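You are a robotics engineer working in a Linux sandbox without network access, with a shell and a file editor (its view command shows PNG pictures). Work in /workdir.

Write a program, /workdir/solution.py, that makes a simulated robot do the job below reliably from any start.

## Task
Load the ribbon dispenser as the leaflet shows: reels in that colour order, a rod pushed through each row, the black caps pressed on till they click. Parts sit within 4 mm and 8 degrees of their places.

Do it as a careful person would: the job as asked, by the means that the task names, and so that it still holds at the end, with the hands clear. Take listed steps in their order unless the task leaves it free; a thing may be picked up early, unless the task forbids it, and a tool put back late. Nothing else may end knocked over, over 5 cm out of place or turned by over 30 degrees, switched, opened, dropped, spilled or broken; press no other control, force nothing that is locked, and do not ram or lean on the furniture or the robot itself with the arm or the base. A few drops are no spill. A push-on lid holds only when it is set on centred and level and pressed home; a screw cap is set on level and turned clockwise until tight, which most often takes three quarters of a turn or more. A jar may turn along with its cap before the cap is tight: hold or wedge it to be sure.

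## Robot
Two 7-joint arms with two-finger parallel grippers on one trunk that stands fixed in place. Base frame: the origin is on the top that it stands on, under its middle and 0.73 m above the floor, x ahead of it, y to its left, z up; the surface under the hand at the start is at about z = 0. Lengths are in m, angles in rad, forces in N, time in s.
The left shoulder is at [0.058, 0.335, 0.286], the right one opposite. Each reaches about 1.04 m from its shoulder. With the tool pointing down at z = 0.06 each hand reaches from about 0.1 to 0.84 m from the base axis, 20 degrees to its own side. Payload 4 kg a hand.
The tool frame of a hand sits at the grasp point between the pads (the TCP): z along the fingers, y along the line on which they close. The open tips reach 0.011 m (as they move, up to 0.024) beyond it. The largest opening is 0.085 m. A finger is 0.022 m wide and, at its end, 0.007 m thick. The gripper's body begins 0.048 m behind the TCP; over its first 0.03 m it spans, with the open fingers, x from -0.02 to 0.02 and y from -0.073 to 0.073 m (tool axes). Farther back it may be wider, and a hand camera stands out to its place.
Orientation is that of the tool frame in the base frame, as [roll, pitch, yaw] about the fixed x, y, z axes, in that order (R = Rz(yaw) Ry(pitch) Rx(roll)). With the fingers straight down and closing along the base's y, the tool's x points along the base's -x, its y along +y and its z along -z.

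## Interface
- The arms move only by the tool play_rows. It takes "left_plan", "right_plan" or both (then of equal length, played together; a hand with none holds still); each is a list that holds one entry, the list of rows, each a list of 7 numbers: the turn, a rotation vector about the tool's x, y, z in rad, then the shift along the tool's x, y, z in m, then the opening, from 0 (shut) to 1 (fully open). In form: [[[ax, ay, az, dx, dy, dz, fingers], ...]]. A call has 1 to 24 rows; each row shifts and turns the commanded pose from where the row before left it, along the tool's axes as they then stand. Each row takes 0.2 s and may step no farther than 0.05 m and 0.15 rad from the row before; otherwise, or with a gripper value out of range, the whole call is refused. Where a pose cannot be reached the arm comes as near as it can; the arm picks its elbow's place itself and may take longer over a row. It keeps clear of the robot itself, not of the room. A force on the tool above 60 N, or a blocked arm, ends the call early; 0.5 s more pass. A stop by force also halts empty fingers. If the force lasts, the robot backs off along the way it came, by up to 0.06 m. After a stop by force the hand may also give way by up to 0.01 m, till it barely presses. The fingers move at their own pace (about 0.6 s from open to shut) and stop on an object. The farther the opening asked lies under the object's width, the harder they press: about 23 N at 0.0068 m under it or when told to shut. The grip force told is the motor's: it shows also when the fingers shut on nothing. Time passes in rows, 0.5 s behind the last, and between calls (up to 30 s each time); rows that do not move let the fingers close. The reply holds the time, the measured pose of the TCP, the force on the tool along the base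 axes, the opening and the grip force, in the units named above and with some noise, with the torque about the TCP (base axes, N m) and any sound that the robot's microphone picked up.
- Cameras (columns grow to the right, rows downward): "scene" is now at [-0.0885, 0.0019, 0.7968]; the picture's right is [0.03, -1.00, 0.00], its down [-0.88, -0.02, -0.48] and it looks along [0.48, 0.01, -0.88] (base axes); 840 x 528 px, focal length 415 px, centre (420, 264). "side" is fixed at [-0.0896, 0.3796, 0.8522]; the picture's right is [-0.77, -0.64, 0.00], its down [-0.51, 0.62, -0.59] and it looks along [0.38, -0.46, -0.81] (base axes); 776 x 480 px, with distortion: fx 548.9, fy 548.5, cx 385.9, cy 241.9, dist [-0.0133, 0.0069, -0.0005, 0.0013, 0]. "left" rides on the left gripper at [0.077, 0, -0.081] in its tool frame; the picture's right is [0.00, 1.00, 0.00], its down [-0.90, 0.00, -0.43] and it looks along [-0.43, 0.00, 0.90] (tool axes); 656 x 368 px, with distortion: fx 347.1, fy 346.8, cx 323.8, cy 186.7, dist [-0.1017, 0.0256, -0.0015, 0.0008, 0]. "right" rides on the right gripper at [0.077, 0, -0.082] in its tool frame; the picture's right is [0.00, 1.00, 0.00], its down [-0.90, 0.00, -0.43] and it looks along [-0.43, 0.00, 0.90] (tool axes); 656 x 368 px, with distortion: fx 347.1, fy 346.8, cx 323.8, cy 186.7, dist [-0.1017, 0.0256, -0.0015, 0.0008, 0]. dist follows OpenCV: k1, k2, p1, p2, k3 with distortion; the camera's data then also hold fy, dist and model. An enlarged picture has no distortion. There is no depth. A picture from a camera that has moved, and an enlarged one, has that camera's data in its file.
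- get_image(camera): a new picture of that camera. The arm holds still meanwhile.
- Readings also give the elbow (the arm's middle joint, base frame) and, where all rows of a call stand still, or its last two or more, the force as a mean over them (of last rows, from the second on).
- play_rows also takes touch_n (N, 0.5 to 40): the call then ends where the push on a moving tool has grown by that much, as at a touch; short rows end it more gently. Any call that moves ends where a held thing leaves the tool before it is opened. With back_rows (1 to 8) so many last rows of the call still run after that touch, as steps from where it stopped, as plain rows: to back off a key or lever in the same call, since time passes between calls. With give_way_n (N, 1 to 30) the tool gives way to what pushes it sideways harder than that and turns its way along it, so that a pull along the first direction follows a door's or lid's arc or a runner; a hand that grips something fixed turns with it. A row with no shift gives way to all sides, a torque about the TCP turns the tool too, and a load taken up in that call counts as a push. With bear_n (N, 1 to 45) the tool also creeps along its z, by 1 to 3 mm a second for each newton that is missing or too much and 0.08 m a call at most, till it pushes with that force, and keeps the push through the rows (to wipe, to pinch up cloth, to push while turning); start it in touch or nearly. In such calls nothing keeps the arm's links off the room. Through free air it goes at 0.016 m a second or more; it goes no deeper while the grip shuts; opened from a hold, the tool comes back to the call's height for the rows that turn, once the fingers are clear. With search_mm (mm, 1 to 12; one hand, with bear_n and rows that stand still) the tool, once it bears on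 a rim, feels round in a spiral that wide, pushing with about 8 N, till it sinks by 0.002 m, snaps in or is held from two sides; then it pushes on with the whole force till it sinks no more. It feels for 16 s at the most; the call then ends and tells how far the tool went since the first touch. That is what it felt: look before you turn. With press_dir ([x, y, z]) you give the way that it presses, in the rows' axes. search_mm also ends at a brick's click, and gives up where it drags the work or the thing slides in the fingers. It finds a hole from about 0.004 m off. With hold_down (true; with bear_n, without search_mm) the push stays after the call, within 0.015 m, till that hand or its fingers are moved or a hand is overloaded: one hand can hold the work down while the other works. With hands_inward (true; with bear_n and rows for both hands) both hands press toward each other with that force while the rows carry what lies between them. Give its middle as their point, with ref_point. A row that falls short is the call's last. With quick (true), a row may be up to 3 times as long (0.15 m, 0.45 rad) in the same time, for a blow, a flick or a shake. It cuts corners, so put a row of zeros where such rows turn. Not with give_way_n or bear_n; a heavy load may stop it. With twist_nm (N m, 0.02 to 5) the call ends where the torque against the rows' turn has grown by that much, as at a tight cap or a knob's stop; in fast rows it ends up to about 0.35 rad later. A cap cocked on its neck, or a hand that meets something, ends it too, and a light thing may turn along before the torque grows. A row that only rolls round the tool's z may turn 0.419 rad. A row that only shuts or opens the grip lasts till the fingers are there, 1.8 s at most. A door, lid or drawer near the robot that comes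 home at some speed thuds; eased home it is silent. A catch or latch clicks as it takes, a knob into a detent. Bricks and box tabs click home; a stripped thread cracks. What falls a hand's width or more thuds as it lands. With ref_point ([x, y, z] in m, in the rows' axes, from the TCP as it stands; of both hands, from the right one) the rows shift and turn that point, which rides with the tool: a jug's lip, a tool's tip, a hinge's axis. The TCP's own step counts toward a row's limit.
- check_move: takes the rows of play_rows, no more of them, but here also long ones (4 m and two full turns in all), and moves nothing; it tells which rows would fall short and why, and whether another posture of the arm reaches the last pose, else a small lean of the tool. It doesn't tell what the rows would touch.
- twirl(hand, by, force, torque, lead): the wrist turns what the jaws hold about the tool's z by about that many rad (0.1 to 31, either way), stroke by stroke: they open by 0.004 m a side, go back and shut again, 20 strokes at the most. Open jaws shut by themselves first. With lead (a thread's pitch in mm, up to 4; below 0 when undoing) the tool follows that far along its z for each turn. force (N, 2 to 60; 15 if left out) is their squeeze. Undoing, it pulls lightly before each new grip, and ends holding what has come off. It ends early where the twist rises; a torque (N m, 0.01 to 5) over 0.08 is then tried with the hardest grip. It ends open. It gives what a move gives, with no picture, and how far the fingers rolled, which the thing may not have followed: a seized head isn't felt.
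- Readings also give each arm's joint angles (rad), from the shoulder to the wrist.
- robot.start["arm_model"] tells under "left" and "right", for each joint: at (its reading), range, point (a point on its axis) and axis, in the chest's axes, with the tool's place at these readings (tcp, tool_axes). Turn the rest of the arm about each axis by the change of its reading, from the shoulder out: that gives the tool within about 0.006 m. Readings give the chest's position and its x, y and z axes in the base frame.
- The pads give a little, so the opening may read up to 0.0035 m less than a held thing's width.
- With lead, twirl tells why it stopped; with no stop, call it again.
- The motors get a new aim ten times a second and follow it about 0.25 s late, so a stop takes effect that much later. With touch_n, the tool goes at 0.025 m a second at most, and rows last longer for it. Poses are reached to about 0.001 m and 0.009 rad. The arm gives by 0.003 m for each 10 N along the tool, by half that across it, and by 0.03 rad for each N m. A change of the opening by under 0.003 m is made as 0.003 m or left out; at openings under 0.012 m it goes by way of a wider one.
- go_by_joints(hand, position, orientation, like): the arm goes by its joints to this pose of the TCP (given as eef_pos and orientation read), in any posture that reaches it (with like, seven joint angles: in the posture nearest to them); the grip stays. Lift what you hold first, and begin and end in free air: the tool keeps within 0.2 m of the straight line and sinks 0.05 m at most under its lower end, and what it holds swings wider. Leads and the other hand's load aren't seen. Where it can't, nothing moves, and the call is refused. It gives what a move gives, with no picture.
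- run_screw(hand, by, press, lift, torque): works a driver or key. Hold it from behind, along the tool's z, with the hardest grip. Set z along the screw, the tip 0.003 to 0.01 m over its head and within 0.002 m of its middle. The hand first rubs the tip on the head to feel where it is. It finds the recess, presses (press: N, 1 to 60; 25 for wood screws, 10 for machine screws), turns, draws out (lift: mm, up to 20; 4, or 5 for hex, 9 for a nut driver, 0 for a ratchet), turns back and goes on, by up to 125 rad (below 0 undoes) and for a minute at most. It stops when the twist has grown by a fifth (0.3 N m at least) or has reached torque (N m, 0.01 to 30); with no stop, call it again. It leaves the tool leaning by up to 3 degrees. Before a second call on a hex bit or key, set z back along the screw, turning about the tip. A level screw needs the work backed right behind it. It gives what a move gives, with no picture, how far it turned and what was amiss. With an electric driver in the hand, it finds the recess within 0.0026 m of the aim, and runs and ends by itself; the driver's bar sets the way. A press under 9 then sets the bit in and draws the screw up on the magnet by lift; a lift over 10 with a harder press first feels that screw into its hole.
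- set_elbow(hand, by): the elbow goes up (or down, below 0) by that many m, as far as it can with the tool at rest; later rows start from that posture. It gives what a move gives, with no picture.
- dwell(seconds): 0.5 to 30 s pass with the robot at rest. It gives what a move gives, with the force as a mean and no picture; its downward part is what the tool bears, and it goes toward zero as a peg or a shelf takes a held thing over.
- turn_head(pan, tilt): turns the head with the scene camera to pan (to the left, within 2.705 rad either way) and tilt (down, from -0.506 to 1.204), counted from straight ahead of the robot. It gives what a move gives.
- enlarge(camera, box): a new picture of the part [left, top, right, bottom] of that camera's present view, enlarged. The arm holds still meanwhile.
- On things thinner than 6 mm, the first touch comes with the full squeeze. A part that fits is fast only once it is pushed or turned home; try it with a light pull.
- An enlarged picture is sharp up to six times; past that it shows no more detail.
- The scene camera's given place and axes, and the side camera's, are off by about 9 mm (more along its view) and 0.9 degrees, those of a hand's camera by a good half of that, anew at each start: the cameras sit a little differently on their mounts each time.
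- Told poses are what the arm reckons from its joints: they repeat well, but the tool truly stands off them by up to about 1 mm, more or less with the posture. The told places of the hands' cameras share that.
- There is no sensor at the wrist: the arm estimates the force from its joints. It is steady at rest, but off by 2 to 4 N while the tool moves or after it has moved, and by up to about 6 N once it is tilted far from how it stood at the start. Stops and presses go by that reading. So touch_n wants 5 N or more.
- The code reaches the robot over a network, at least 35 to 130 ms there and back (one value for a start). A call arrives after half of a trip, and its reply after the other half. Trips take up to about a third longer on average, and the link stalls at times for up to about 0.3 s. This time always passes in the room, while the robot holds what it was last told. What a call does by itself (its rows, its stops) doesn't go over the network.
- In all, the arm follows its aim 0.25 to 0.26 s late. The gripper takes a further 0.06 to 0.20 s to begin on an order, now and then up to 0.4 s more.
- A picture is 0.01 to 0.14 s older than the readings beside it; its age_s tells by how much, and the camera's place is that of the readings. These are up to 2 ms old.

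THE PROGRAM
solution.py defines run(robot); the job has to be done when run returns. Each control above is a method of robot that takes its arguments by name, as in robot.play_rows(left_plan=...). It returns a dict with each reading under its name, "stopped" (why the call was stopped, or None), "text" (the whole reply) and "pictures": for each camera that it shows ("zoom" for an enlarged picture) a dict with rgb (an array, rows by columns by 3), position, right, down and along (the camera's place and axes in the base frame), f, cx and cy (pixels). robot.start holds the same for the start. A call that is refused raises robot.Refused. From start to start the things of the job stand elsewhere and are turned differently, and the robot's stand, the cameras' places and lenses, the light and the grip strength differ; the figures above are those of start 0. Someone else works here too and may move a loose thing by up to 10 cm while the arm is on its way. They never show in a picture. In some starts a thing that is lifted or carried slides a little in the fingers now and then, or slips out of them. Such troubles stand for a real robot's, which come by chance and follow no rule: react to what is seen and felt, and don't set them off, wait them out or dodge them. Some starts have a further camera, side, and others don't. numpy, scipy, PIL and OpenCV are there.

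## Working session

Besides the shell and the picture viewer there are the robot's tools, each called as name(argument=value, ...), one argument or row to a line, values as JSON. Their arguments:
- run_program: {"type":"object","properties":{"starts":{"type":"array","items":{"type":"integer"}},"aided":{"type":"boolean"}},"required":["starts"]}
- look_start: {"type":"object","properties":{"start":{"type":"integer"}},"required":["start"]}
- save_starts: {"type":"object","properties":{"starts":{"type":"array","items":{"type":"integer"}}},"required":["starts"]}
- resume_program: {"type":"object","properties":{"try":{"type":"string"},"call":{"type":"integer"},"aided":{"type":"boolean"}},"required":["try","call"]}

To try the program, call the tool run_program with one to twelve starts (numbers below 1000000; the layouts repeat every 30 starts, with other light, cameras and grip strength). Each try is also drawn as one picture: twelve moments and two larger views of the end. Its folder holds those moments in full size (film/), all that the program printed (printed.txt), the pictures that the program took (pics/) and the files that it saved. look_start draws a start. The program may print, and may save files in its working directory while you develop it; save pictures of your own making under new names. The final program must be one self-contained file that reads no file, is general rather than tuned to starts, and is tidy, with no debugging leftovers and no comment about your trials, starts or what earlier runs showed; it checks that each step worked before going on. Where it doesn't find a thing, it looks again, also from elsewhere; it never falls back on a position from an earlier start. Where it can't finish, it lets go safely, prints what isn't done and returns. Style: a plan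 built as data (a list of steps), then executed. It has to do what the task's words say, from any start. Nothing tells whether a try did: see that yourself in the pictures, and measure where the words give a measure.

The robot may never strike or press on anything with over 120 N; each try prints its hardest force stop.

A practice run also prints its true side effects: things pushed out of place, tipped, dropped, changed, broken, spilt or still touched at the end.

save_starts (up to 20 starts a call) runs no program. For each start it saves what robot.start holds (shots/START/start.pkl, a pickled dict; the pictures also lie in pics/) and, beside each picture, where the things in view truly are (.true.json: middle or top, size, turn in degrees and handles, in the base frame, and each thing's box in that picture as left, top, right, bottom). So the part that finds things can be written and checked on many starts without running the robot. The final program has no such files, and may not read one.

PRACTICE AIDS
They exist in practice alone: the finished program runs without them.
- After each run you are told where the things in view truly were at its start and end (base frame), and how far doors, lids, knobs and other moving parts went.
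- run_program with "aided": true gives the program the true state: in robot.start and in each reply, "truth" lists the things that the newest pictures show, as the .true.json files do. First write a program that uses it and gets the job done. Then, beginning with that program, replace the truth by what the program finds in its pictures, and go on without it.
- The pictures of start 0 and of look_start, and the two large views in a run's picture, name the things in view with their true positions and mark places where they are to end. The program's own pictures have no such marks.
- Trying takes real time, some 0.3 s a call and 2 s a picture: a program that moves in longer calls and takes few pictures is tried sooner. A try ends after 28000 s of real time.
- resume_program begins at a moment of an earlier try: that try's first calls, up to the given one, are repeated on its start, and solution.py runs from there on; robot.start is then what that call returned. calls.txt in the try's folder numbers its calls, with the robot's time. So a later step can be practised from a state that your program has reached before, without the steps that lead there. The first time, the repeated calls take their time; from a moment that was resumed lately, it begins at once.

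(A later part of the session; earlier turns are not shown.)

View /workdir/v.png

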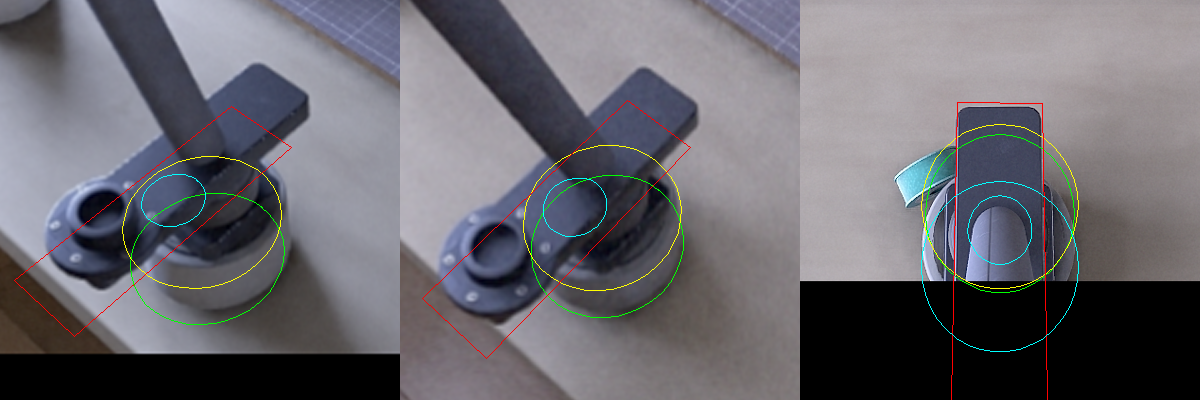

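```bash
cd /workdir && cat o1.txt; ls parts; wc -l parts/*.py; ps aux | grep python | head
```

```text
a_base.py
b_view.py
c_dispenser.py
d_parts.py
e_leaflet.py
f_arm.py
g_bench.py
h_job.py
   91 parts/a_base.py
  181 parts/b_view.py
  175 parts/c_dispenser.py
  211 parts/d_parts.py
   61 parts/e_leaflet.py
  292 parts/f_arm.py
  289 parts/g_bench.py
  482 parts/h_job.py
 1782 total
agent    10890  0.0  0.0   4320  2648 ?        S    10:16   0:00 grep python
```

```bash
cd /workdir && cat parts/a_base.py parts/b_view.py parts/c_dispenser.py
```

```text
"""Load the ribbon dispenser: reels in the leaflet's order, two rods, two caps.

Lengths are in metres and angles in radians. The dispenser's frame has its origin on the
table under its middle, x away from the robot and y along the rods, from head to cap.
"""
from contextlib import suppress
from dataclasses import dataclass, field, replace
from functools import cache, partial
from itertools import product, zip_longest
from operator import itemgetter
from typing import Callable, NamedTuple

import cv2
import numpy as np
from scipy.optimize import linear_sum_assignment
from scipy.spatial.transform import Rotation

X, Y, Z = np.eye(3)
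RANDOM = np.random.default_rng(0)


class Trouble(Exception):
    """An action did not come out as meant; the step may be tried again."""


# ---------------------------------------------------------------- geometry

def turn(vector):
    return Rotation.from_rotvec(vector).as_matrix()


def rotvec(matrix):
    return Rotation.from_matrix(matrix).as_rotvec()


def norm(v):
    return np.sqrt(np.einsum("...i,...i", v, v))


def unit(v):
    return v / (norm(v)[..., None] + 1e-12)


def flat(v):
    return v * [1, 1, 0]


def heading(angle):
    return np.array([np.cos(angle), np.sin(angle), 0.0])


def angle_between(a, b):
    return np.arccos(np.clip(unit(a) @ unit(b), -1, 1))


def angle_about(axis, a, b):
    return np.arctan2(np.cross(a, b) @ axis, a @ b)


def frame(x, z=-Z):
    """Axes with this x, and z as near to the given one as it can be."""
    x = unit(x)
    z = unit(z - (z @ x) * x)
    return np.column_stack([x, np.cross(z, x), z])


def swing(a, b):
    """The shortest rotation that takes direction a to direction b."""
    return turn(unit(np.cross(a, b)) * angle_between(a, b))


def box(x, y, z):
    return np.sort([x, y, z], axis=1).T


def box_distance(points, boxes):
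    """Signed distance of each point from the nearest of the boxes."""
    out = np.maximum(boxes[:, 0] - points[:, None], points[:, None] - boxes[:, 1])
    return (norm(np.maximum(out, 0)) + np.minimum(out.max(2), 0)).min(1)


def hidden(points, eye, boxes):
    """Which of the points a box hides from the eye."""
    ray = eye - points + 1e-9
    start = points + 0.0008 * unit(ray)
    near = (boxes[:, 0] + 1e-4 - start[:, None]) / ray[:, None]
    far = (boxes[:, 1] - 1e-4 - start[:, None]) / ray[:, None]
    enter, leave = np.minimum(near, far).max(2), np.maximum(near, far).min(2)
    return ((leave > np.maximum(enter, 0)) & (enter < 1)).any(1)


# ---------------------------------------------------------------- pictures

def sample(image, uv):
    """Bilinear values of an image at pixel places of any shape; zero outside it."""
    points = np.asarray(uv, np.float32).reshape(-1, 2)
    grid = np.resize(points, (len(points) // 1024 + 1, 1024, 2))
    values = cv2.remap(image, grid, None, cv2.INTER_LINEAR)
    return values.reshape(-1, *image.shape[2:])[:len(points)].reshape(uv.shape[:-1] + image.shape[2:])


def blur(image, sigma):
    return cv2.GaussianBlur(image, (0, 0), sigma)


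def peaks(score, count, apart):
    """The highest places of a map as (value, row, column), at least so many cells apart."""
    score, found = score.copy(), []
    for _ in range(count):
        row, column = np.unravel_index(np.argmax(score), score.shape)
        found.append((score[row, column], row, column))
        cv2.circle(score, (int(column), int(row)), apart, float(score.min()), -1)
    return found


def climb(score, states, spread, levels, tidy=lambda states: states):
    """Improves the best of many states by random steps, ever smaller on ever sharper pictures."""
    for coarseness, keep in levels:
        values = score(states, coarseness)
        best = np.argsort(-values)[:keep]
        states, values = states[best], values[best]
        shape = (len(states), max(6, 400 // len(states)))
        for _ in range(6):
            steps = RANDOM.normal(size=(*shape, len(spread))) * RANDOM.uniform(0.2, 1.3, (*shape, 1))
            tries = tidy((states[:, None] + coarseness * spread * steps).reshape(-1, len(spread)))
            scores = np.column_stack([values, score(tries, coarseness).reshape(shape)])
            tries = np.concatenate([states[:, None], tries.reshape(*shape, -1)], 1)
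            states, values = tries[np.arange(len(states)), scores.argmax(1)], scores.max(1)
    return states[np.argmax(values)], values.max()


# Colours as (red against blue, green against both) in logarithms, counted from a dull grey,
# and the least share of that which is left in shade or sheen.
TINT_AXES, DULL = np.float32(unit(np.array([[1, 0, -1], [-1, 2, -1]])).T), np.float32([0.03, -0.08])
RIBBONS = {"red": (0.47, -0.35), "orange": (0.69, 0.11), "yellow": (0.63, 0.36), "green": (-0.15, 0.51),
           "teal": (-0.66, 0.42), "blue": (-0.68, 0.04), "purple": (-0.30, -0.28), "pink": (0.08, -0.22)}
PALETTE = {**{name: (tint, 0.7) for name, tint in RIBBONS.items()},
           "wood": ((0.27, 0.09), 0.9), "table": ((0.08, 0.08), 0), "board": ((-0.12, 0), 0)}


def colour_tables():
    """For each colour, how likely it is at each place of the plane of tints."""
    tints = np.stack(np.meshgrid(*[np.linspace(-2, 2, 401)] * 2), -1)
    odds = {}
    for name, (tint, least) in PALETTE.items():
        share = np.clip(tints @ tint / np.dot(tint, tint), least, 1.8 if name in RIBBONS else 1.2)
        odds[name] = (1 + (norm(tints - share[..., None] * tint) / 0.08) ** 2) ** -4
    return {name: np.float32(value / sum(odds.values())) for name, value in odds.items()}


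COLOURS = colour_tables()


@dataclass
class Camera:
    """What is learnt about a camera: how it sits off its told place, and its picture of grey."""
    name: str
    mount: np.ndarray = field(default_factory=lambda: np.zeros(6))
    grey: np.ndarray = field(default_factory=lambda: np.ones(3))


class View:
    """One picture, freed of distortion, and the geometry of the camera that took it."""

    def __init__(self, picture, camera):
        self.camera = camera
        self.told_eye = np.array(picture["position"], float)
        u, _, vt = np.linalg.svd(np.array([picture[k] for k in ("right", "down", "along")], float).T)
        self.told_axes = u @ vt
        self.focal = float(picture["f"])
        self.centre = np.array([picture["cx"], picture["cy"]], float) - 0.5
        self.rgb = np.asarray(picture["rgb"], np.float32)
        if np.any(picture.get("dist", 0)):
            told, plain = (np.array([[self.focal, 0, self.centre[0]], [0, f, self.centre[1]], [0, 0, 1]])
                           for f in (picture["fy"], self.focal))
            self.rgb = cv2.undistort(self.rgb, told, np.array(picture["dist"], float), None, plain)
        self.tone = blur(np.sqrt(self.rgb + 4), 0.9)
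        self.size = np.array(self.rgb.shape[1::-1])

    @property
    def eye(self):
        return self.told_eye + self.told_axes @ self.camera.mount[:3]

    @property
    def axes(self):
        return self.told_axes @ turn(self.camera.mount[3:])

    def project(self, points):
        local = (points - self.eye) @ self.axes
        return local[..., :2] / np.maximum(local[..., 2:], 0.005) * self.focal + self.centre

    def ray(self, uv):
        return unit(self.axes @ [*(uv - self.centre) / self.focal, 1])

    def on_level(self, uv, z):
        ray = self.ray(uv)
        return self.eye + ray * (z - self.eye[2]) / min(ray[2], -0.01)

    def crisp_edges(self, point, spread):
        """Thin edges as vectors at twice their normal's angle, without soft shadows and the board's lines.

        Those lines are taken to spread by that many pixels in the picture.
        """
        size = 2 * int(0.00055 * self.scale(point) + spread / 2 + 0.5) + 1
        tone = cv2.morphologyEx(self.tone, cv2.MORPH_OPEN, np.ones((size, size), np.uint8))
        slopes = [cv2.Sobel(tone, -1, *order) / 8 for order in ((1, 0), (0, 1))]
        ridge = cv2.Canny(*(np.int16(100 * slope) for slope in slopes), 5, 10, L2gradient=True) > 0
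        gx, gy = (slope - blur(slope, 3) for slope in slopes)
        doubled = np.dstack([(gx * gx - gy * gy).sum(2), 2 * (gx * gy).sum(2)])
        return doubled * (ridge / (norm(doubled) + 0.03))[..., None]

    def tint_and_shade(self):
        light = np.log((blur(self.rgb, 1.0) + 3) / np.float32(self.camera.grey))
        return light @ TINT_AXES - DULL, light.max(2)

    def likeness(self, colour, point):
        """Up to 1, how much each pixel has that colour. Black is what is darker than its surroundings there."""
        tint, shade = self.tint_and_shade()
        if colour != "black":
            return sample(COLOURS[colour], 200 + 100 * tint) * np.clip(shade + 2.6, 0, 1)
        shrink = min(1, 500 / self.scale(point))
        small = cv2.resize(np.uint8(np.clip(160 + 40 * shade, 0, 255)), None, fx=shrink, fy=shrink)
        around = (np.float32(cv2.resize(cv2.medianBlur(small, 31), tuple(self.size))) - 160) / 40
        coloured = (1 - sample(COLOURS["table"] + COLOURS["board"], 200 + 100 * tint)) * np.clip(shade + 2, 0, 1)
        return np.clip((around - shade - 0.05) / 0.5, 0, 1) - 2 * coloured

    def inside(self, uv, margin=3):
        return ((uv >= margin) & (uv <= self.size - 1 - margin)).all(-1)

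    def scale(self, point):
        """Pixels per metre at that point."""
        return self.focal / ((point - self.eye) @ self.axes[:, 2])

    def best_outline(self, outlines, normal, span):
        """Of many outlines of a bright thing, spread over that span, the one that fits best."""
        light, out = blur(self.tone.mean(2), max(1, span / 20)), max(1.5, span / 12) * normal
        drop = sample(light, outlines - out) - sample(light, outlines + out)
        return outlines[np.argmax((np.tanh(drop) * self.inside(outlines, 6)).sum(1))]

    def nearest_edges(self, image, uv, normal, span):
        """For each place, the offset of the image's best edge along its normal, and whether there is one."""
        steps = np.arange(-span - 1, span + 1.01, 0.5)
        tangent = normal[:, ::-1] * [-1, 1]
        line = uv[:, None] + steps[:, None] * normal[:, None]
        profile = sum(sample(image, line + k * tangent[:, None]) for k in range(-2, 3)) / 5
        slope, steps = norm(profile[:, 2:] - profile[:, :-2]), steps[1:-1]
        best = np.clip(np.argmax(slope * np.exp(-0.5 * (steps / span) ** 2), 1), 1, len(steps) - 2)
        a, b, c = (slope[np.arange(len(uv)), best + k] for k in (-1, 0, 1))
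        offset = steps[best] + 0.25 * np.clip((a - c) / np.minimum(a - 2 * b + c, -1e-6), -2, 2)
        return offset, (b >= np.maximum(a, c)) & (b > 0.2)

    def gauge(self, point, way, radius):
        """Moves a point of a wooden shaft's axis along its ray, to where the shaft is as wide as it is seen.

        Its edges are those of red against blue, which the board's lines and shadows hardly have.
        """
        warmth = self.tone @ np.float32([[1], [0], [-1]] * np.sqrt(self.camera.grey.mean() / self.camera.grey[:, None]))
        line, across = point + np.linspace(-0.004, 0.004, 15)[:, None] * way, unit(np.cross(way, point - self.eye))
        left, right = (self.project(line + side * radius * across) for side in (-1, 1))
        (a, found_a), (b, found_b) = (self.nearest_edges(warmth, uv, unit(right - left), 45) for uv in (left, right))
        found = found_a & found_b & self.inside(left) & self.inside(right)
        if found.sum() < 6:
            raise Trouble("the shaft's edges can't be made out")
        return self.eye + (point - self.eye) / np.median((1 + (b - a) / norm(right - left))[found])


def plane_grid(origin, u, v, half_u, half_v, cell):
    """Points of a plane, rows along u and columns along v."""
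    a, b = np.arange(-half_u, half_u, cell), np.arange(-half_v, half_v, cell)
    return origin + a[:, None, None] * u + b[None, :, None] * v


# ---------------------------------------------------------------- the dispenser

BOARD_Z, WALL_Z, AXLE_Z = 0.012, 0.060, 0.042
ROW_X, PITCH, WALL_IN, WALL_OUT = 0.040, 0.0318, 0.063, 0.073
WALLS = [box((-0.07, 0.07), (s * WALL_IN, s * WALL_OUT), (BOARD_Z, WALL_Z)) for s in (1, -1)]
RAILS = [box((s * a, s * b), (-WALL_IN, WALL_IN), (BOARD_Z, 0.0284))
         for s in (1, -1) for a, b in ((0.0102, 0.0187), (0.062, 0.0706))]
DIVIDERS = [box((s * 0.0187, s * 0.0615), (k * PITCH - 0.0053, k * PITCH + 0.0053), (BOARD_Z, 0.0336))
            for s in (1, -1) for k in (-1, 0, 1)]
SOLIDS = np.array(WALLS + RAILS + DIVIDERS)
BOARD = box((-0.145, 0.125), (-0.35, 0.35), (-1, BOARD_Z))
# The board holds reels, caps, rods and the dispenser between pairs of wooden rails.
# Each line has the pairs' middles in x, the rails' distances from those, their spans in y and their top.
CRADLES = [box((x + s * near, x + s * far), span, (BOARD_Z, top)) for middles, (near, far), spans, top in (
    ((-0.0435, 0.0515), (0.019, 0.027), [(0.143, 0.333)], 0.0215),
    ((-0.113,), (0.0075, 0.0115), [(0.115, 0.133), (0.169, 0.187)], 0.0155),
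    ((-0.0825, -0.124), (0.0045, 0.0085), [(-0.156, -0.146), (-0.25, -0.24)], 0.027),
    ((0,), (0.053, 0.079), [(0.055, 0.082), (-0.082, -0.055)], 0.022))
    for x, s, span in product(middles, (1, -1), spans)]
ON_BOARD = np.array([*SOLIDS, *CRADLES])
HAND_MOUNT, HEAD_MOUNT = (0.004, 0.008), (0.006, 0.01)  # how far a camera may be shifted and turned
AGREED, WELL_AGREED = 0.35, 0.6  # the share of the dispenser's edges that a fit has to find, and that ends a search
EDGE_SPAN = 0.0025  # neighbouring edges lie farther apart than twice this


def top_edges(boxes, along_x, along_y):
    """Points on the upper edges of boxes, each with its edge's direction, clockwise from above."""
    return [(np.where(way, low + t * (high - low), [*corner[:2], high[2]]), sense * way)
            for low, high in boxes for way, count, senses in ((X, along_x, (-1, 1)), (Y, along_y, (1, -1)))
            for corner, sense in zip((low, high), senses) for t in (np.arange(count) + 1) / (count + 1)]


EDGE_POINTS, EDGE_WAYS = map(np.array, zip(*top_edges(WALLS, 18, 3), *top_edges(RAILS, 0, 14),
                                           *top_edges(DIVIDERS, 5, 0)))


def off_axle(local):
    return np.hypot(abs(local[..., 0]) - ROW_X, local[..., 2] - AXLE_Z)


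class Dispenser:
    """Where the dispenser stands, as x, y and yaw."""

    def __init__(self, place):
        self.place = np.array(place, float)

    @property
    def axes(self):
        return turn(self.place[2] * Z)

    def at(self, local):
        return np.asarray(local) @ self.axes.T + flat(self.place)

    def local(self, points):
        return (points - flat(self.place)) @ self.axes

    @property
    def way(self):
        """The direction in which the rods go in."""
        return self.axes[:, 1]

    def distance(self, points):
        return box_distance(self.local(points), np.array([*ON_BOARD, BOARD]))

    def free_round(self, points):
        """How far the points keep from the dispenser and the cradles, and to one side of the board's edges."""
        local = self.local(points)
        beyond = box_distance(local - 0.5 * Z, BOARD[None])
        return min(box_distance(local, ON_BOARD).min(), max(beyond.min(), -beyond.max()))

    def entry(self, centre, axis):
        """Where along their axes rods pass into a row through its first wall; at infinity if they don't."""
        centre, axis = self.local(centre), axis @ self.axes
        along = -(WALL_OUT + centre[..., 1]) / np.maximum(axis[..., 1], 0.9)
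        passes = (off_axle(centre + along[..., None] * axis) < 0.006) & (axis[..., 1] > 0.96)
        return np.where(passes & (along > ROD_NECK - 0.005), along, np.inf)

    def on_tip(self, point):
        """Whether a cap with its middle there sits on the tip of a row's rod."""
        return off_axle(self.local(point)) < 0.008 and 0 < self.local(point)[1] - WALL_OUT < 0.025

    def edges_in(self, view, span):
        """The model's edge points that the view should show, with the edges found near them."""
        points = self.at(EDGE_POINTS)
        uv = view.project(points)
        normal = unit(view.project(self.at(EDGE_POINTS + 1e-4 * EDGE_WAYS)) - uv)[:, ::-1] * [1, -1]
        shown = view.inside(uv, 5) & ~hidden(EDGE_POINTS, self.local(view.eye), SOLIDS)
        index = np.flatnonzero(shown)
        uv, normal, scale = uv[index], normal[index], view.scale(points.mean(0))
        if span > EDGE_SPAN:
            shifts = plane_grid(0 * Z, X, Y, span, span, span / 15).reshape(-1, 1, 3)
            uv = view.best_outline(view.project(points[index] + shifts), normal, span * scale)
        offset, found = view.nearest_edges(view.tone, uv, normal, max(2, min(span, EDGE_SPAN) * scale))
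        return index[found], (uv + offset[:, None] * normal)[found], normal[found], len(index)

    def adjust(self, views, edges, place_sigma, mount_sigma, outlier):
        """Moves the place, and the mount of the views' camera, onto the edges. Tells what is left over."""
        camera = views[0].camera
        sigma = np.r_[place_sigma, place_sigma, 5 * place_sigma, np.repeat(mount_sigma, 3)]
        first, step = np.r_[self.place, camera.mount], np.zeros(9)
        prior = np.r_[0, 0, 0, camera.mount] / (sigma + 1e-12) * (sigma > 0)

        def misses(x):
            self.place, camera.mount = np.split(first + x * sigma, [3])
            return np.concatenate([((v.project(self.at(EDGE_POINTS[i])) - uv) * n).sum(1) / v.scale(flat(self.place))
                                   for v, (i, uv, n, _) in zip(views, edges)])

        miss = misses(step)
        slope = np.array([(misses(1e-3 * e) - miss) / 1e-3 for e in np.eye(9)]).T
        for _ in range(8):
            weight = 1 / (1 + ((miss + slope @ step) / outlier) ** 2) / 0.0004 ** 2
            step = -np.linalg.solve(slope.T @ (slope * weight[:, None]) + np.eye(9), slope.T @ (weight * miss) + prior)
        return abs(misses(step))

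    def fit(self, views, spans, place_sigma, mount_sigma=(0, 0)):
        """Fits to the edges found within ever smaller spans. Tells what share of them agree."""
        for span in spans:
            edges = [self.edges_in(view, span) for view in views]
            miss = self.adjust(views, edges, place_sigma, mount_sigma, span / 4)
        return np.sum(miss < 0.0006) / max(40, sum(shown for *_, shown in edges))

    def fit_with_hand_camera(self, views, spans):
        """Like fit. Each of the arm's poses is a little off, so each view's edges are picked by a fit of its own."""
        self.fit(views, spans, 0.02, HAND_MOUNT)
        for _ in range(2):
            edges = []
            for view in views:
                alone = Dispenser(self.place)
                alone.fit([view], (0.004, 0.002, 0.002, 0.001), 0.003)
                edges.append(alone.edges_in(view, 0.001))
            miss = self.adjust(views, edges, 0.02, HAND_MOUNT, 0.002)
        return np.sum(miss < 0.001) / max(40, sum(shown for *_, shown in edges))

    def grey(self, views):
        """The colour in which these views show the grey tops of the walls."""
        points = self.at([[x, y, WALL_Z] for x in np.linspace(-0.06, 0.06, 13) for y in (-0.068, 0.068)])
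        values = [sample(v.rgb, uv)[v.inside(uv)] for v in views for uv in [v.project(points)]]
        return np.median(np.concatenate(values), 0) + 1


def best_hand_fit(views, guess):
    """Agreement, dispenser and mount of the best fit round the guess. The pockets repeat, so it may be one off."""
    def fit(place, mount, spans):
        views[0].camera.mount, found = mount.copy(), Dispenser(place)
        return found.fit_with_hand_camera(views, spans), found, views[0].camera.mount

    fits = []
    for wide, x, y in product(((0.024,), ()), *[(0, 0.018, -0.018)] * 2):
        fits.append(fit(guess.place + [x, y, 0], np.zeros(6), (*wide, 0.012, 0.012, 0.006, 0.006)))
        if fits[-1][0] > WELL_AGREED:
            break
    for _ in range(2):
        _, found, mount = max(fits, key=itemgetter(0))
        fits += [fit(found.place + shift * found.way, mount, (0.006,)) for shift in (PITCH, -PITCH)]
    return max(fits, key=itemgetter(0))


def dispenser_guesses(view):
    """Places where the view shows two pale bars as long and as far apart as the walls."""
    pale, cell, found = np.log(blur(view.rgb.min(2), 0.7) + 10), 0.002, []
    for yaw in np.radians(np.arange(-45, 46, 3)):
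        grid = plane_grid(np.array([0.38, 0, WALL_Z]), heading(yaw), heading(yaw + np.pi / 2), 0.45, 0.6, cell)
        top = sample(pale, view.project(grid))
        ridge = np.tanh(top - np.maximum(np.roll(top, 9, 1), np.roll(top, -9, 1)))
        beyond = cv2.blur(ridge, (3, 9))
        bar = cv2.blur(ridge, (3, 69)) - 0.1 * (np.roll(beyond, 41, 0) + np.roll(beyond, -41, 0))
        score = np.minimum(np.roll(bar, 34, 1), np.roll(bar, -34, 1))
        found += [(value, *grid[row, column, :2], yaw) for value, row, column in peaks(score, 3, 25)]
    guesses = []
    for _, *place in sorted(found, reverse=True):
        if all(norm(np.subtract(place, other)[:2]) > 0.05 for other in guesses):
            guesses.append(place)
    return guesses[:3]
```

```bash
cd /workdir && cat parts/d_parts.py parts/e_leaflet.py
```

```text
# ---------------------------------------------------------------- reels, rods and caps

@dataclass(frozen=True)
class Kind:
    """A sort of part, turned about its axis. The axis points to a rod's tip and out of a cap's bore."""
    name: str
    hand: str
    bodies: tuple  # cylinders: radius, from, to, and the count of points on each side line
    width: float  # where it is gripped
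    opening: float  # of the fingers, to go round it
    depth: float  # of its axis beyond the TCP
    grips: tuple  # places along the axis to grip it by, the best first
    spots: int  # how many spots of its colour are tried in a picture
    bevels: tuple = (0, 0)  # of its ends
    rings: tuple = ()  # circles on its ends: radius and place along the axis
    bands: tuple = ()  # circles round its flank, likewise

    @property
    def reach(self):
        return max(np.hypot(radius, end) for radius, *ends, _ in self.bodies for end in ends)


ROD_TIP, ROD_NECK, ROD_END, ROD_RADIUS, CAP_END, RIBBON_RADIUS = 0.0915, -0.0675, -0.0915, 0.004, 0.009, 0.023
REEL = Kind("reel", "left", ((0.024, -0.010, 0.010, 3),), 0.048, 0.066, 0.013, (0, 0.005, -0.005), 4,
            rings=tuple(product((0.0065, 0.012, 0.017), (0.010, -0.010))), bands=((0.024, 0.0085), (0.024, -0.0085)))
ROD = Kind("rod", "right", ((ROD_RADIUS, ROD_NECK, ROD_TIP, 16), (0.010, ROD_END, ROD_NECK, 5)),
           0.008, 0.017, 0.019, (-0.05, -0.035, -0.02, -0.0085), 12, bevels=(0.001, 0.001))
CAP = Kind("cap", "left", ((0.0099, -CAP_END, CAP_END, 7),), 0.0195, 0.034, 0.020, (-0.005, 0, 0.005), 16,
           bevels=(0.0015, 0.0005), rings=((0.0042, CAP_END),))
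LYING_Z = 0.028
SURE, UNSEEN = 0.4, 0.55  # the score of a match that is trusted, and of a piece of shaft that can't be seen
ROUGH = ((0.003, 40), (0.0015, 12), (0.0007, 3))
EXACT = ((0.003, 120), (0.0015, 60), (0.0008, 30), (0.0004, 8), (0.0002, 2))


class Outline:
    """The edges of a kind of part as one view would show them, for many poses at once."""

    def __init__(self, kind, colour, view, point, entry=None):
        self.view, self.scale, self.layers = view, view.scale(point), {}
        self.entry = entry if kind is ROD else None
        self.image = np.dstack([view.crisp_edges(point, 4 if kind is CAP else 0), view.likeness(colour, point)])
        self.colour_weight = 0.15 if kind is CAP else 0.3
        rows = []  # place along the axis, radius, angle from the eye, length, body, facing, on the flank, side line

        def circle(radius, along, body, facing, on_flank, count):
            rows.extend((along, radius, angle, 2 * np.pi * radius / count, body, facing, on_flank, 0)
                        for angle in round_of(count))

        for body, (radius, start, end, count) in enumerate(kind.bodies):
            piece = (end - start - sum(kind.bevels)) / count
            rows += [(start + kind.bevels[0] + piece * (k + 0.5), min(radius, RIBBON_RADIUS), side * np.pi / 2,
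                      piece, body, 0, 0, 1) for k in range(count) for side in (1, -1)]
            for along, facing, bevel in zip((start, end), (-1, 1), kind.bevels):
                circle(radius - bevel, along, body, facing, 1, 22 if radius > 0.005 else 6)
        for radius, along in kind.rings:
            circle(radius, along, 0, np.sign(along), 0, 10)
        for radius, along in kind.bands:
            circle(radius, along, 0, 0, 1, 22)
        self.along, self.radius, angle, self.length, body, self.facing, on_flank, side = np.float32(rows).T
        self.on_flank, self.side, self.cos = on_flank > 0, side > 0, np.cos(angle)
        self.middle = np.float32([(start + end) / 2 for _, start, end, _ in kind.bodies])[body.astype(int)]
        self.bodies = np.float32(body[:, None] == range(len(kind.bodies)))
        self.girth = np.float32([np.pi * radius + 2 * (end - start) for radius, start, end, _ in kind.bodies])
        self.points = np.column_stack([self.along, self.radius * self.cos, self.radius * np.sin(angle)])
        self.ways = np.column_stack([side, -np.sin(angle) * (1 - side), self.cos * (1 - side)])

    def trace(self, states):
        """Pixel places, outward normals and bodies' middles; weights as an edge and as a bound."""
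        centre = np.float32((states[:, :3] - self.view.eye) @ self.view.axes)
        axis = np.float32(states[:, 3:] @ self.view.axes)
        eye_along = -(centre * axis).sum(1, keepdims=True)
        to_eye = -centre - eye_along * axis
        axes = np.stack([axis, unit(to_eye), np.cross(axis, unit(to_eye))], 1)
        points, ways = centre[:, None] + self.points @ axes, self.ways @ axes
        middle = centre[:, None] + self.middle[:, None] * axis[:, None]
        xy, middle = (p[..., :2] / np.maximum(p[..., 2:], 0.005) for p in (points, middle))
        normal = (ways[..., :2] - xy * ways[..., 2:])[..., ::-1] * np.float32([1, -1])
        stretch = norm(normal) + 1e-6
        normal *= (np.sign((normal * (xy - middle)).sum(-1)) / stretch)[..., None]
        face = (eye_along - self.along) * self.facing / norm(centre)[:, None]
        flank = self.on_flank & (self.cos * norm(to_eye)[:, None] > self.radius)
        edge = np.where(flank | self.side, 1, np.clip(4 * face, 0, 1) * np.where(self.on_flank, 1, 0.7))
        bound = self.on_flank & (self.facing != 0) & ((face > 0) != flank) | self.side
        uv, middle = (p * self.view.focal + np.float32(self.view.centre) for p in (xy, middle))
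        weight = self.length * np.minimum(stretch, 1) * self.view.inside(uv, 4)
        return uv, normal, middle, edge * weight, bound * weight

    def score(self, states, coarseness):
        """From about 0 to 1, how well the picture bears out each pose by its edges and its colour."""
        width = max(0.8, 0.6 * max(coarseness, 0.0004) * self.scale)
        if coarseness not in self.layers:
            layer = blur(self.image, width)
            layer[..., :2] *= 2.5 * width
            layer[..., :2] /= np.maximum(1, norm(layer[..., :2]))[..., None]
            self.layers[coarseness] = layer
        uv, normal, middle, edge, bound = self.trace(states)
        gap = (1.5 * width + 0.0005 * self.scale) * normal
        on, inner, outer, core = (sample(self.layers[coarseness], places) for places in
                                  (uv, uv - gap, uv + gap, (uv + middle) / 2))
        x, y = np.moveaxis(normal, -1, 0)
        aligned = np.maximum(on[..., 0] * (x * x - y * y) + on[..., 1] * 2 * x * y, 0)
        coloured = ((inner + core) / 2 - outer)[..., 2]
        if self.entry:
            unseen = (self.along > self.entry(states[:, :3], states[:, 3:])[:, None] + 0.003) & (self.radius < 0.005)
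            aligned[unseen] = coloured[unseen] = UNSEEN
        edges = (aligned * edge) @ self.bodies / (edge @ self.bodies + 0.4 * self.girth)
        colour = (coloured * bound) @ self.bodies / (bound @ self.bodies + 0.1 * self.girth)
        by_body = 1.3 * (1 - self.colour_weight) * edges + self.colour_weight * colour
        return (by_body.mean(1) + by_body.min(1)) / 2


def round_of(count):
    return (np.arange(count) + 0.5) * 2 * np.pi / count


def with_unit_axes(states):
    return np.column_stack([states[:, :3], unit(states[:, 3:])])


def lying(states):
    """The poses, kept to the heights at which a part can lie."""
    return np.column_stack([states[:, :2], np.clip(states[:, 2], 0.008, 0.07), unit(states[:, 3:])])


@dataclass(eq=False)
class Part:
    """One reel, rod or cap, and where it was last seen."""
    kind: Kind
    colour: str
    centre: np.ndarray = None
    axis: np.ndarray = None
    score: float = 0.0

    def __str__(self):
        return f"{self.colour} {self.kind.name}"

    def at(self, along):
        return self.centre + along * self.axis

    def distance(self, points):
        along = (points - self.centre) @ self.axis
        across = norm(points - self.centre - along[..., None] * self.axis)
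        outs = [np.stack([across - radius, np.maximum(start - along, along - end)], -1)
                for radius, start, end, _ in self.kind.bodies]
        return np.min([norm(np.maximum(out, 0)) + np.minimum(out.max(-1), 0) for out in outs], 0)

    def points(self):
        """Points all over its surface."""
        local = [(along, radius * np.cos(angle), radius * np.sin(angle))
                 for radius, start, end, count in self.kind.bodies
                 for along in np.linspace(start, end, count) for angle in round_of(12)]
        return self.centre + np.array(local) @ frame(self.axis, RANDOM.normal(size=3)).T

    def match(self, views, states, tidy=with_unit_axes, levels=EXACT, entry=None):
        """The part as these views show it, sought from those poses."""
        outlines = [Outline(self.kind, self.colour, view, states[:, :3].mean(0), entry) for view in views]
        seen = self.best_match(outlines, states, tidy, levels)
        if self.kind is CAP and sum(seen.bore_evidence(view) for view in views) < 0:
            seen.axis = -seen.axis
        return seen

    def best_match(self, outlines, states, tidy, levels):
        state, score = climb(lambda states, coarseness: np.mean([o.score(states, coarseness) for o in outlines], 0),
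                             tidy(states), np.repeat([1, 1.3 / self.kind.reach], 3), levels, tidy)
        return Part(self.kind, self.colour, state[:3], state[3:], score)

    def bore_evidence(self, view):
        """Above zero where the view shows a cap's dark bore on its axis' end, or a blank face on the other."""
        facing = unit(view.eye - self.centre) @ self.axis
        face, across = self.at(np.copysign(CAP_END, facing)), frame(self.axis, view.eye - self.centre)[:, 1:]
        ring = np.array([heading(angle)[:2] for angle in round_of(16)]) @ across.T
        bore, rim = (np.median(sample(view.rgb.mean(2), view.project(face + radius * ring))) + 3
                     for radius in (0.002, 0.0072))
        return facing * abs(facing) * np.clip(np.log(rim / bore) - 0.2, -0.25, 0.25)

    def has_its_colour(self, views):
        """Whether, in these views, no other ribbon's colour suits a reel better than its own."""
        points = self.centre + 0.8 * (self.points() - self.centre)

        def share(colour):
            return sum(sample(view.likeness(colour, self.centre), view.project(points)).sum() for view in views)

        return self.kind is not REEL or max(RIBBONS, key=share) == self.colour

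    def sightings(self, view, odds, entry):
        """Matches at the likeliest spots of one view, weighed by the odds that it lies there."""
        outline, found = Outline(self.kind, self.colour, view, view.on_level(view.size / 2, LYING_Z), entry), []
        size, likeness = self.kind.bodies[-1][0] * outline.scale / 2, np.maximum(outline.image[..., 2], 0)
        spots = [(value * odds(spot, view) ** 3, *spot)
                 for value, row, column in peaks(blur(likeness, size) - blur(likeness, 3 * size), 50, int(3 * size))
                 for spot in [view.on_level(np.array([column, row]), LYING_Z)] if value > 0.08]
        for value, *spot in sorted(spots, reverse=True)[:self.kind.spots]:
            if value > 0:
                states = poses_near(np.array(spot), 0.008, count=2500)
                if self.kind is ROD:
                    states[:, 3:] = unit(flat(states[:, 3:])) + 0.04 * Z
                    states[:, :3] -= (ROD_NECK + ROD_END) / 2 * states[:, 3:]
                seen = self.best_match([outline], states, lying, ROUGH)
                centre = view.on_level(view.project(seen.centre), LYING_Z)
                found.append(replace(seen, centre=centre, score=seen.score * odds(centre, view)))
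        return found


def poses_near(centre, spread, axis=None, wobble=0.0, count=3000):
    """Random poses round a place, turned any way unless an axis is given."""
    axes = RANDOM.normal(size=(count, 3))
    return np.column_stack([centre + spread * RANDOM.normal(size=(count, 3)),
                            axes if axis is None else axis + wobble * axes])


# ---------------------------------------------------------------- the leaflet

SHEET_HALF, SHEET_HEIGHT, SHEET_LEAN, STAND_DEPTH = 0.21, 0.297, 0.52, 0.2
# On the sheet, to the right of its middle and up from its foot: the reels of its view from above.
PATCHES = np.array([(0.1574 - 0.0229 * k, up) for up in (0.0923, 0.035) for k in range(4)])
SHEET_CORNERS = np.array([(-SHEET_HALF, 0), (SHEET_HALF, 0), (SHEET_HALF, SHEET_HEIGHT), (-SHEET_HALF, SHEET_HEIGHT)])


def on_sheet(places, marks):
    """Points of the sheet for each of its places: x and y of its foot's middle, yaw and lean."""
    x, y, yaw, lean = places.T[..., None]
    right, up = marks.T
    back = up * np.sin(lean)
    return np.stack([x + back * np.cos(yaw) + right * np.sin(yaw), y + back * np.sin(yaw) - right * np.cos(yaw),
                     up * np.cos(lean)], -1)


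class Leaflet:
    """The leaflet on its stand, found as a pale sheet in a view."""

    def __init__(self, view):
        pale, scale = np.log(view.rgb.min(2) + 10), view.scale(0.5 * X)
        pale = cv2.morphologyEx(pale, cv2.MORPH_CLOSE, np.ones((7, 7), np.uint8))
        sides = np.roll(SHEET_CORNERS, -1, 0) - SHEET_CORNERS
        border = np.concatenate([SHEET_CORNERS + t * sides for t in np.linspace(0.04, 0.96, 12)])
        outward = np.tile(unit(sides)[:, ::-1] * [1, -1], (12, 1))

        def score(places, coarseness):
            light, gap = blur(pale, max(0.7, 0.5 * coarseness * scale)), (0.002 + coarseness) * outward
            inner, outer = (view.project(on_sheet(places, marks)) for marks in (border - gap, border + gap))
            return (np.tanh(5 * (sample(light, inner) - sample(light, outer))) * view.inside(outer)).mean(1)

        places = RANDOM.uniform([0.3, -0.5, -0.5, SHEET_LEAN], [0.7, 0.5, 0.5, SHEET_LEAN], (8000, 4))
        self.place, self.score = climb(score, places, np.array([1, 1, 4, 2]),
                                       ((0.02, 40), (0.01, 20), (0.005, 5), (0.002, 2), (0.001, 1)))

    def at(self, marks):
        return on_sheet(self.place, np.asarray(marks))

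    def distance(self, points):
        x, y, z = np.moveaxis((points - flat(self.place[:3])) @ turn(self.place[2] * Z), -1, 0)
        lean = self.place[3]
        return np.max([z * np.sin(lean) - x * np.cos(lean), abs(y) - SHEET_HALF, x - STAND_DEPTH,
                       z - SHEET_HEIGHT * np.cos(lean)], 0)

    def read(self, view):
        """The colours in the order of loading: the far row from the right, then the near row.

        Each is told by how it differs from the mean of them all, which the light on the sheet leaves as it is.
        """
        tint, known, readings = view.tint_and_shade()[0], np.array(list(RIBBONS.values())), []
        for shift in product(np.arange(-0.008, 0.0081, 0.002), (-0.006, 0, 0.006)):
            marks = [PATCHES + shift + offset for offset in product((-0.003, 0, 0.003), (-0.008, 0, 0.008))]
            seen = sample(tint, view.project(np.array([self.at(mark) for mark in marks]))).mean(0)
            misses = norm((seen - seen.mean(0))[:, None] - (known - known.mean(0)))
            patch, colour = linear_sum_assignment(misses)
            readings.append((misses[patch, colour].max(), [list(RIBBONS)[k] for k in colour]))
        worst, colours = min(readings)
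        return colours if worst < 0.16 else None
```

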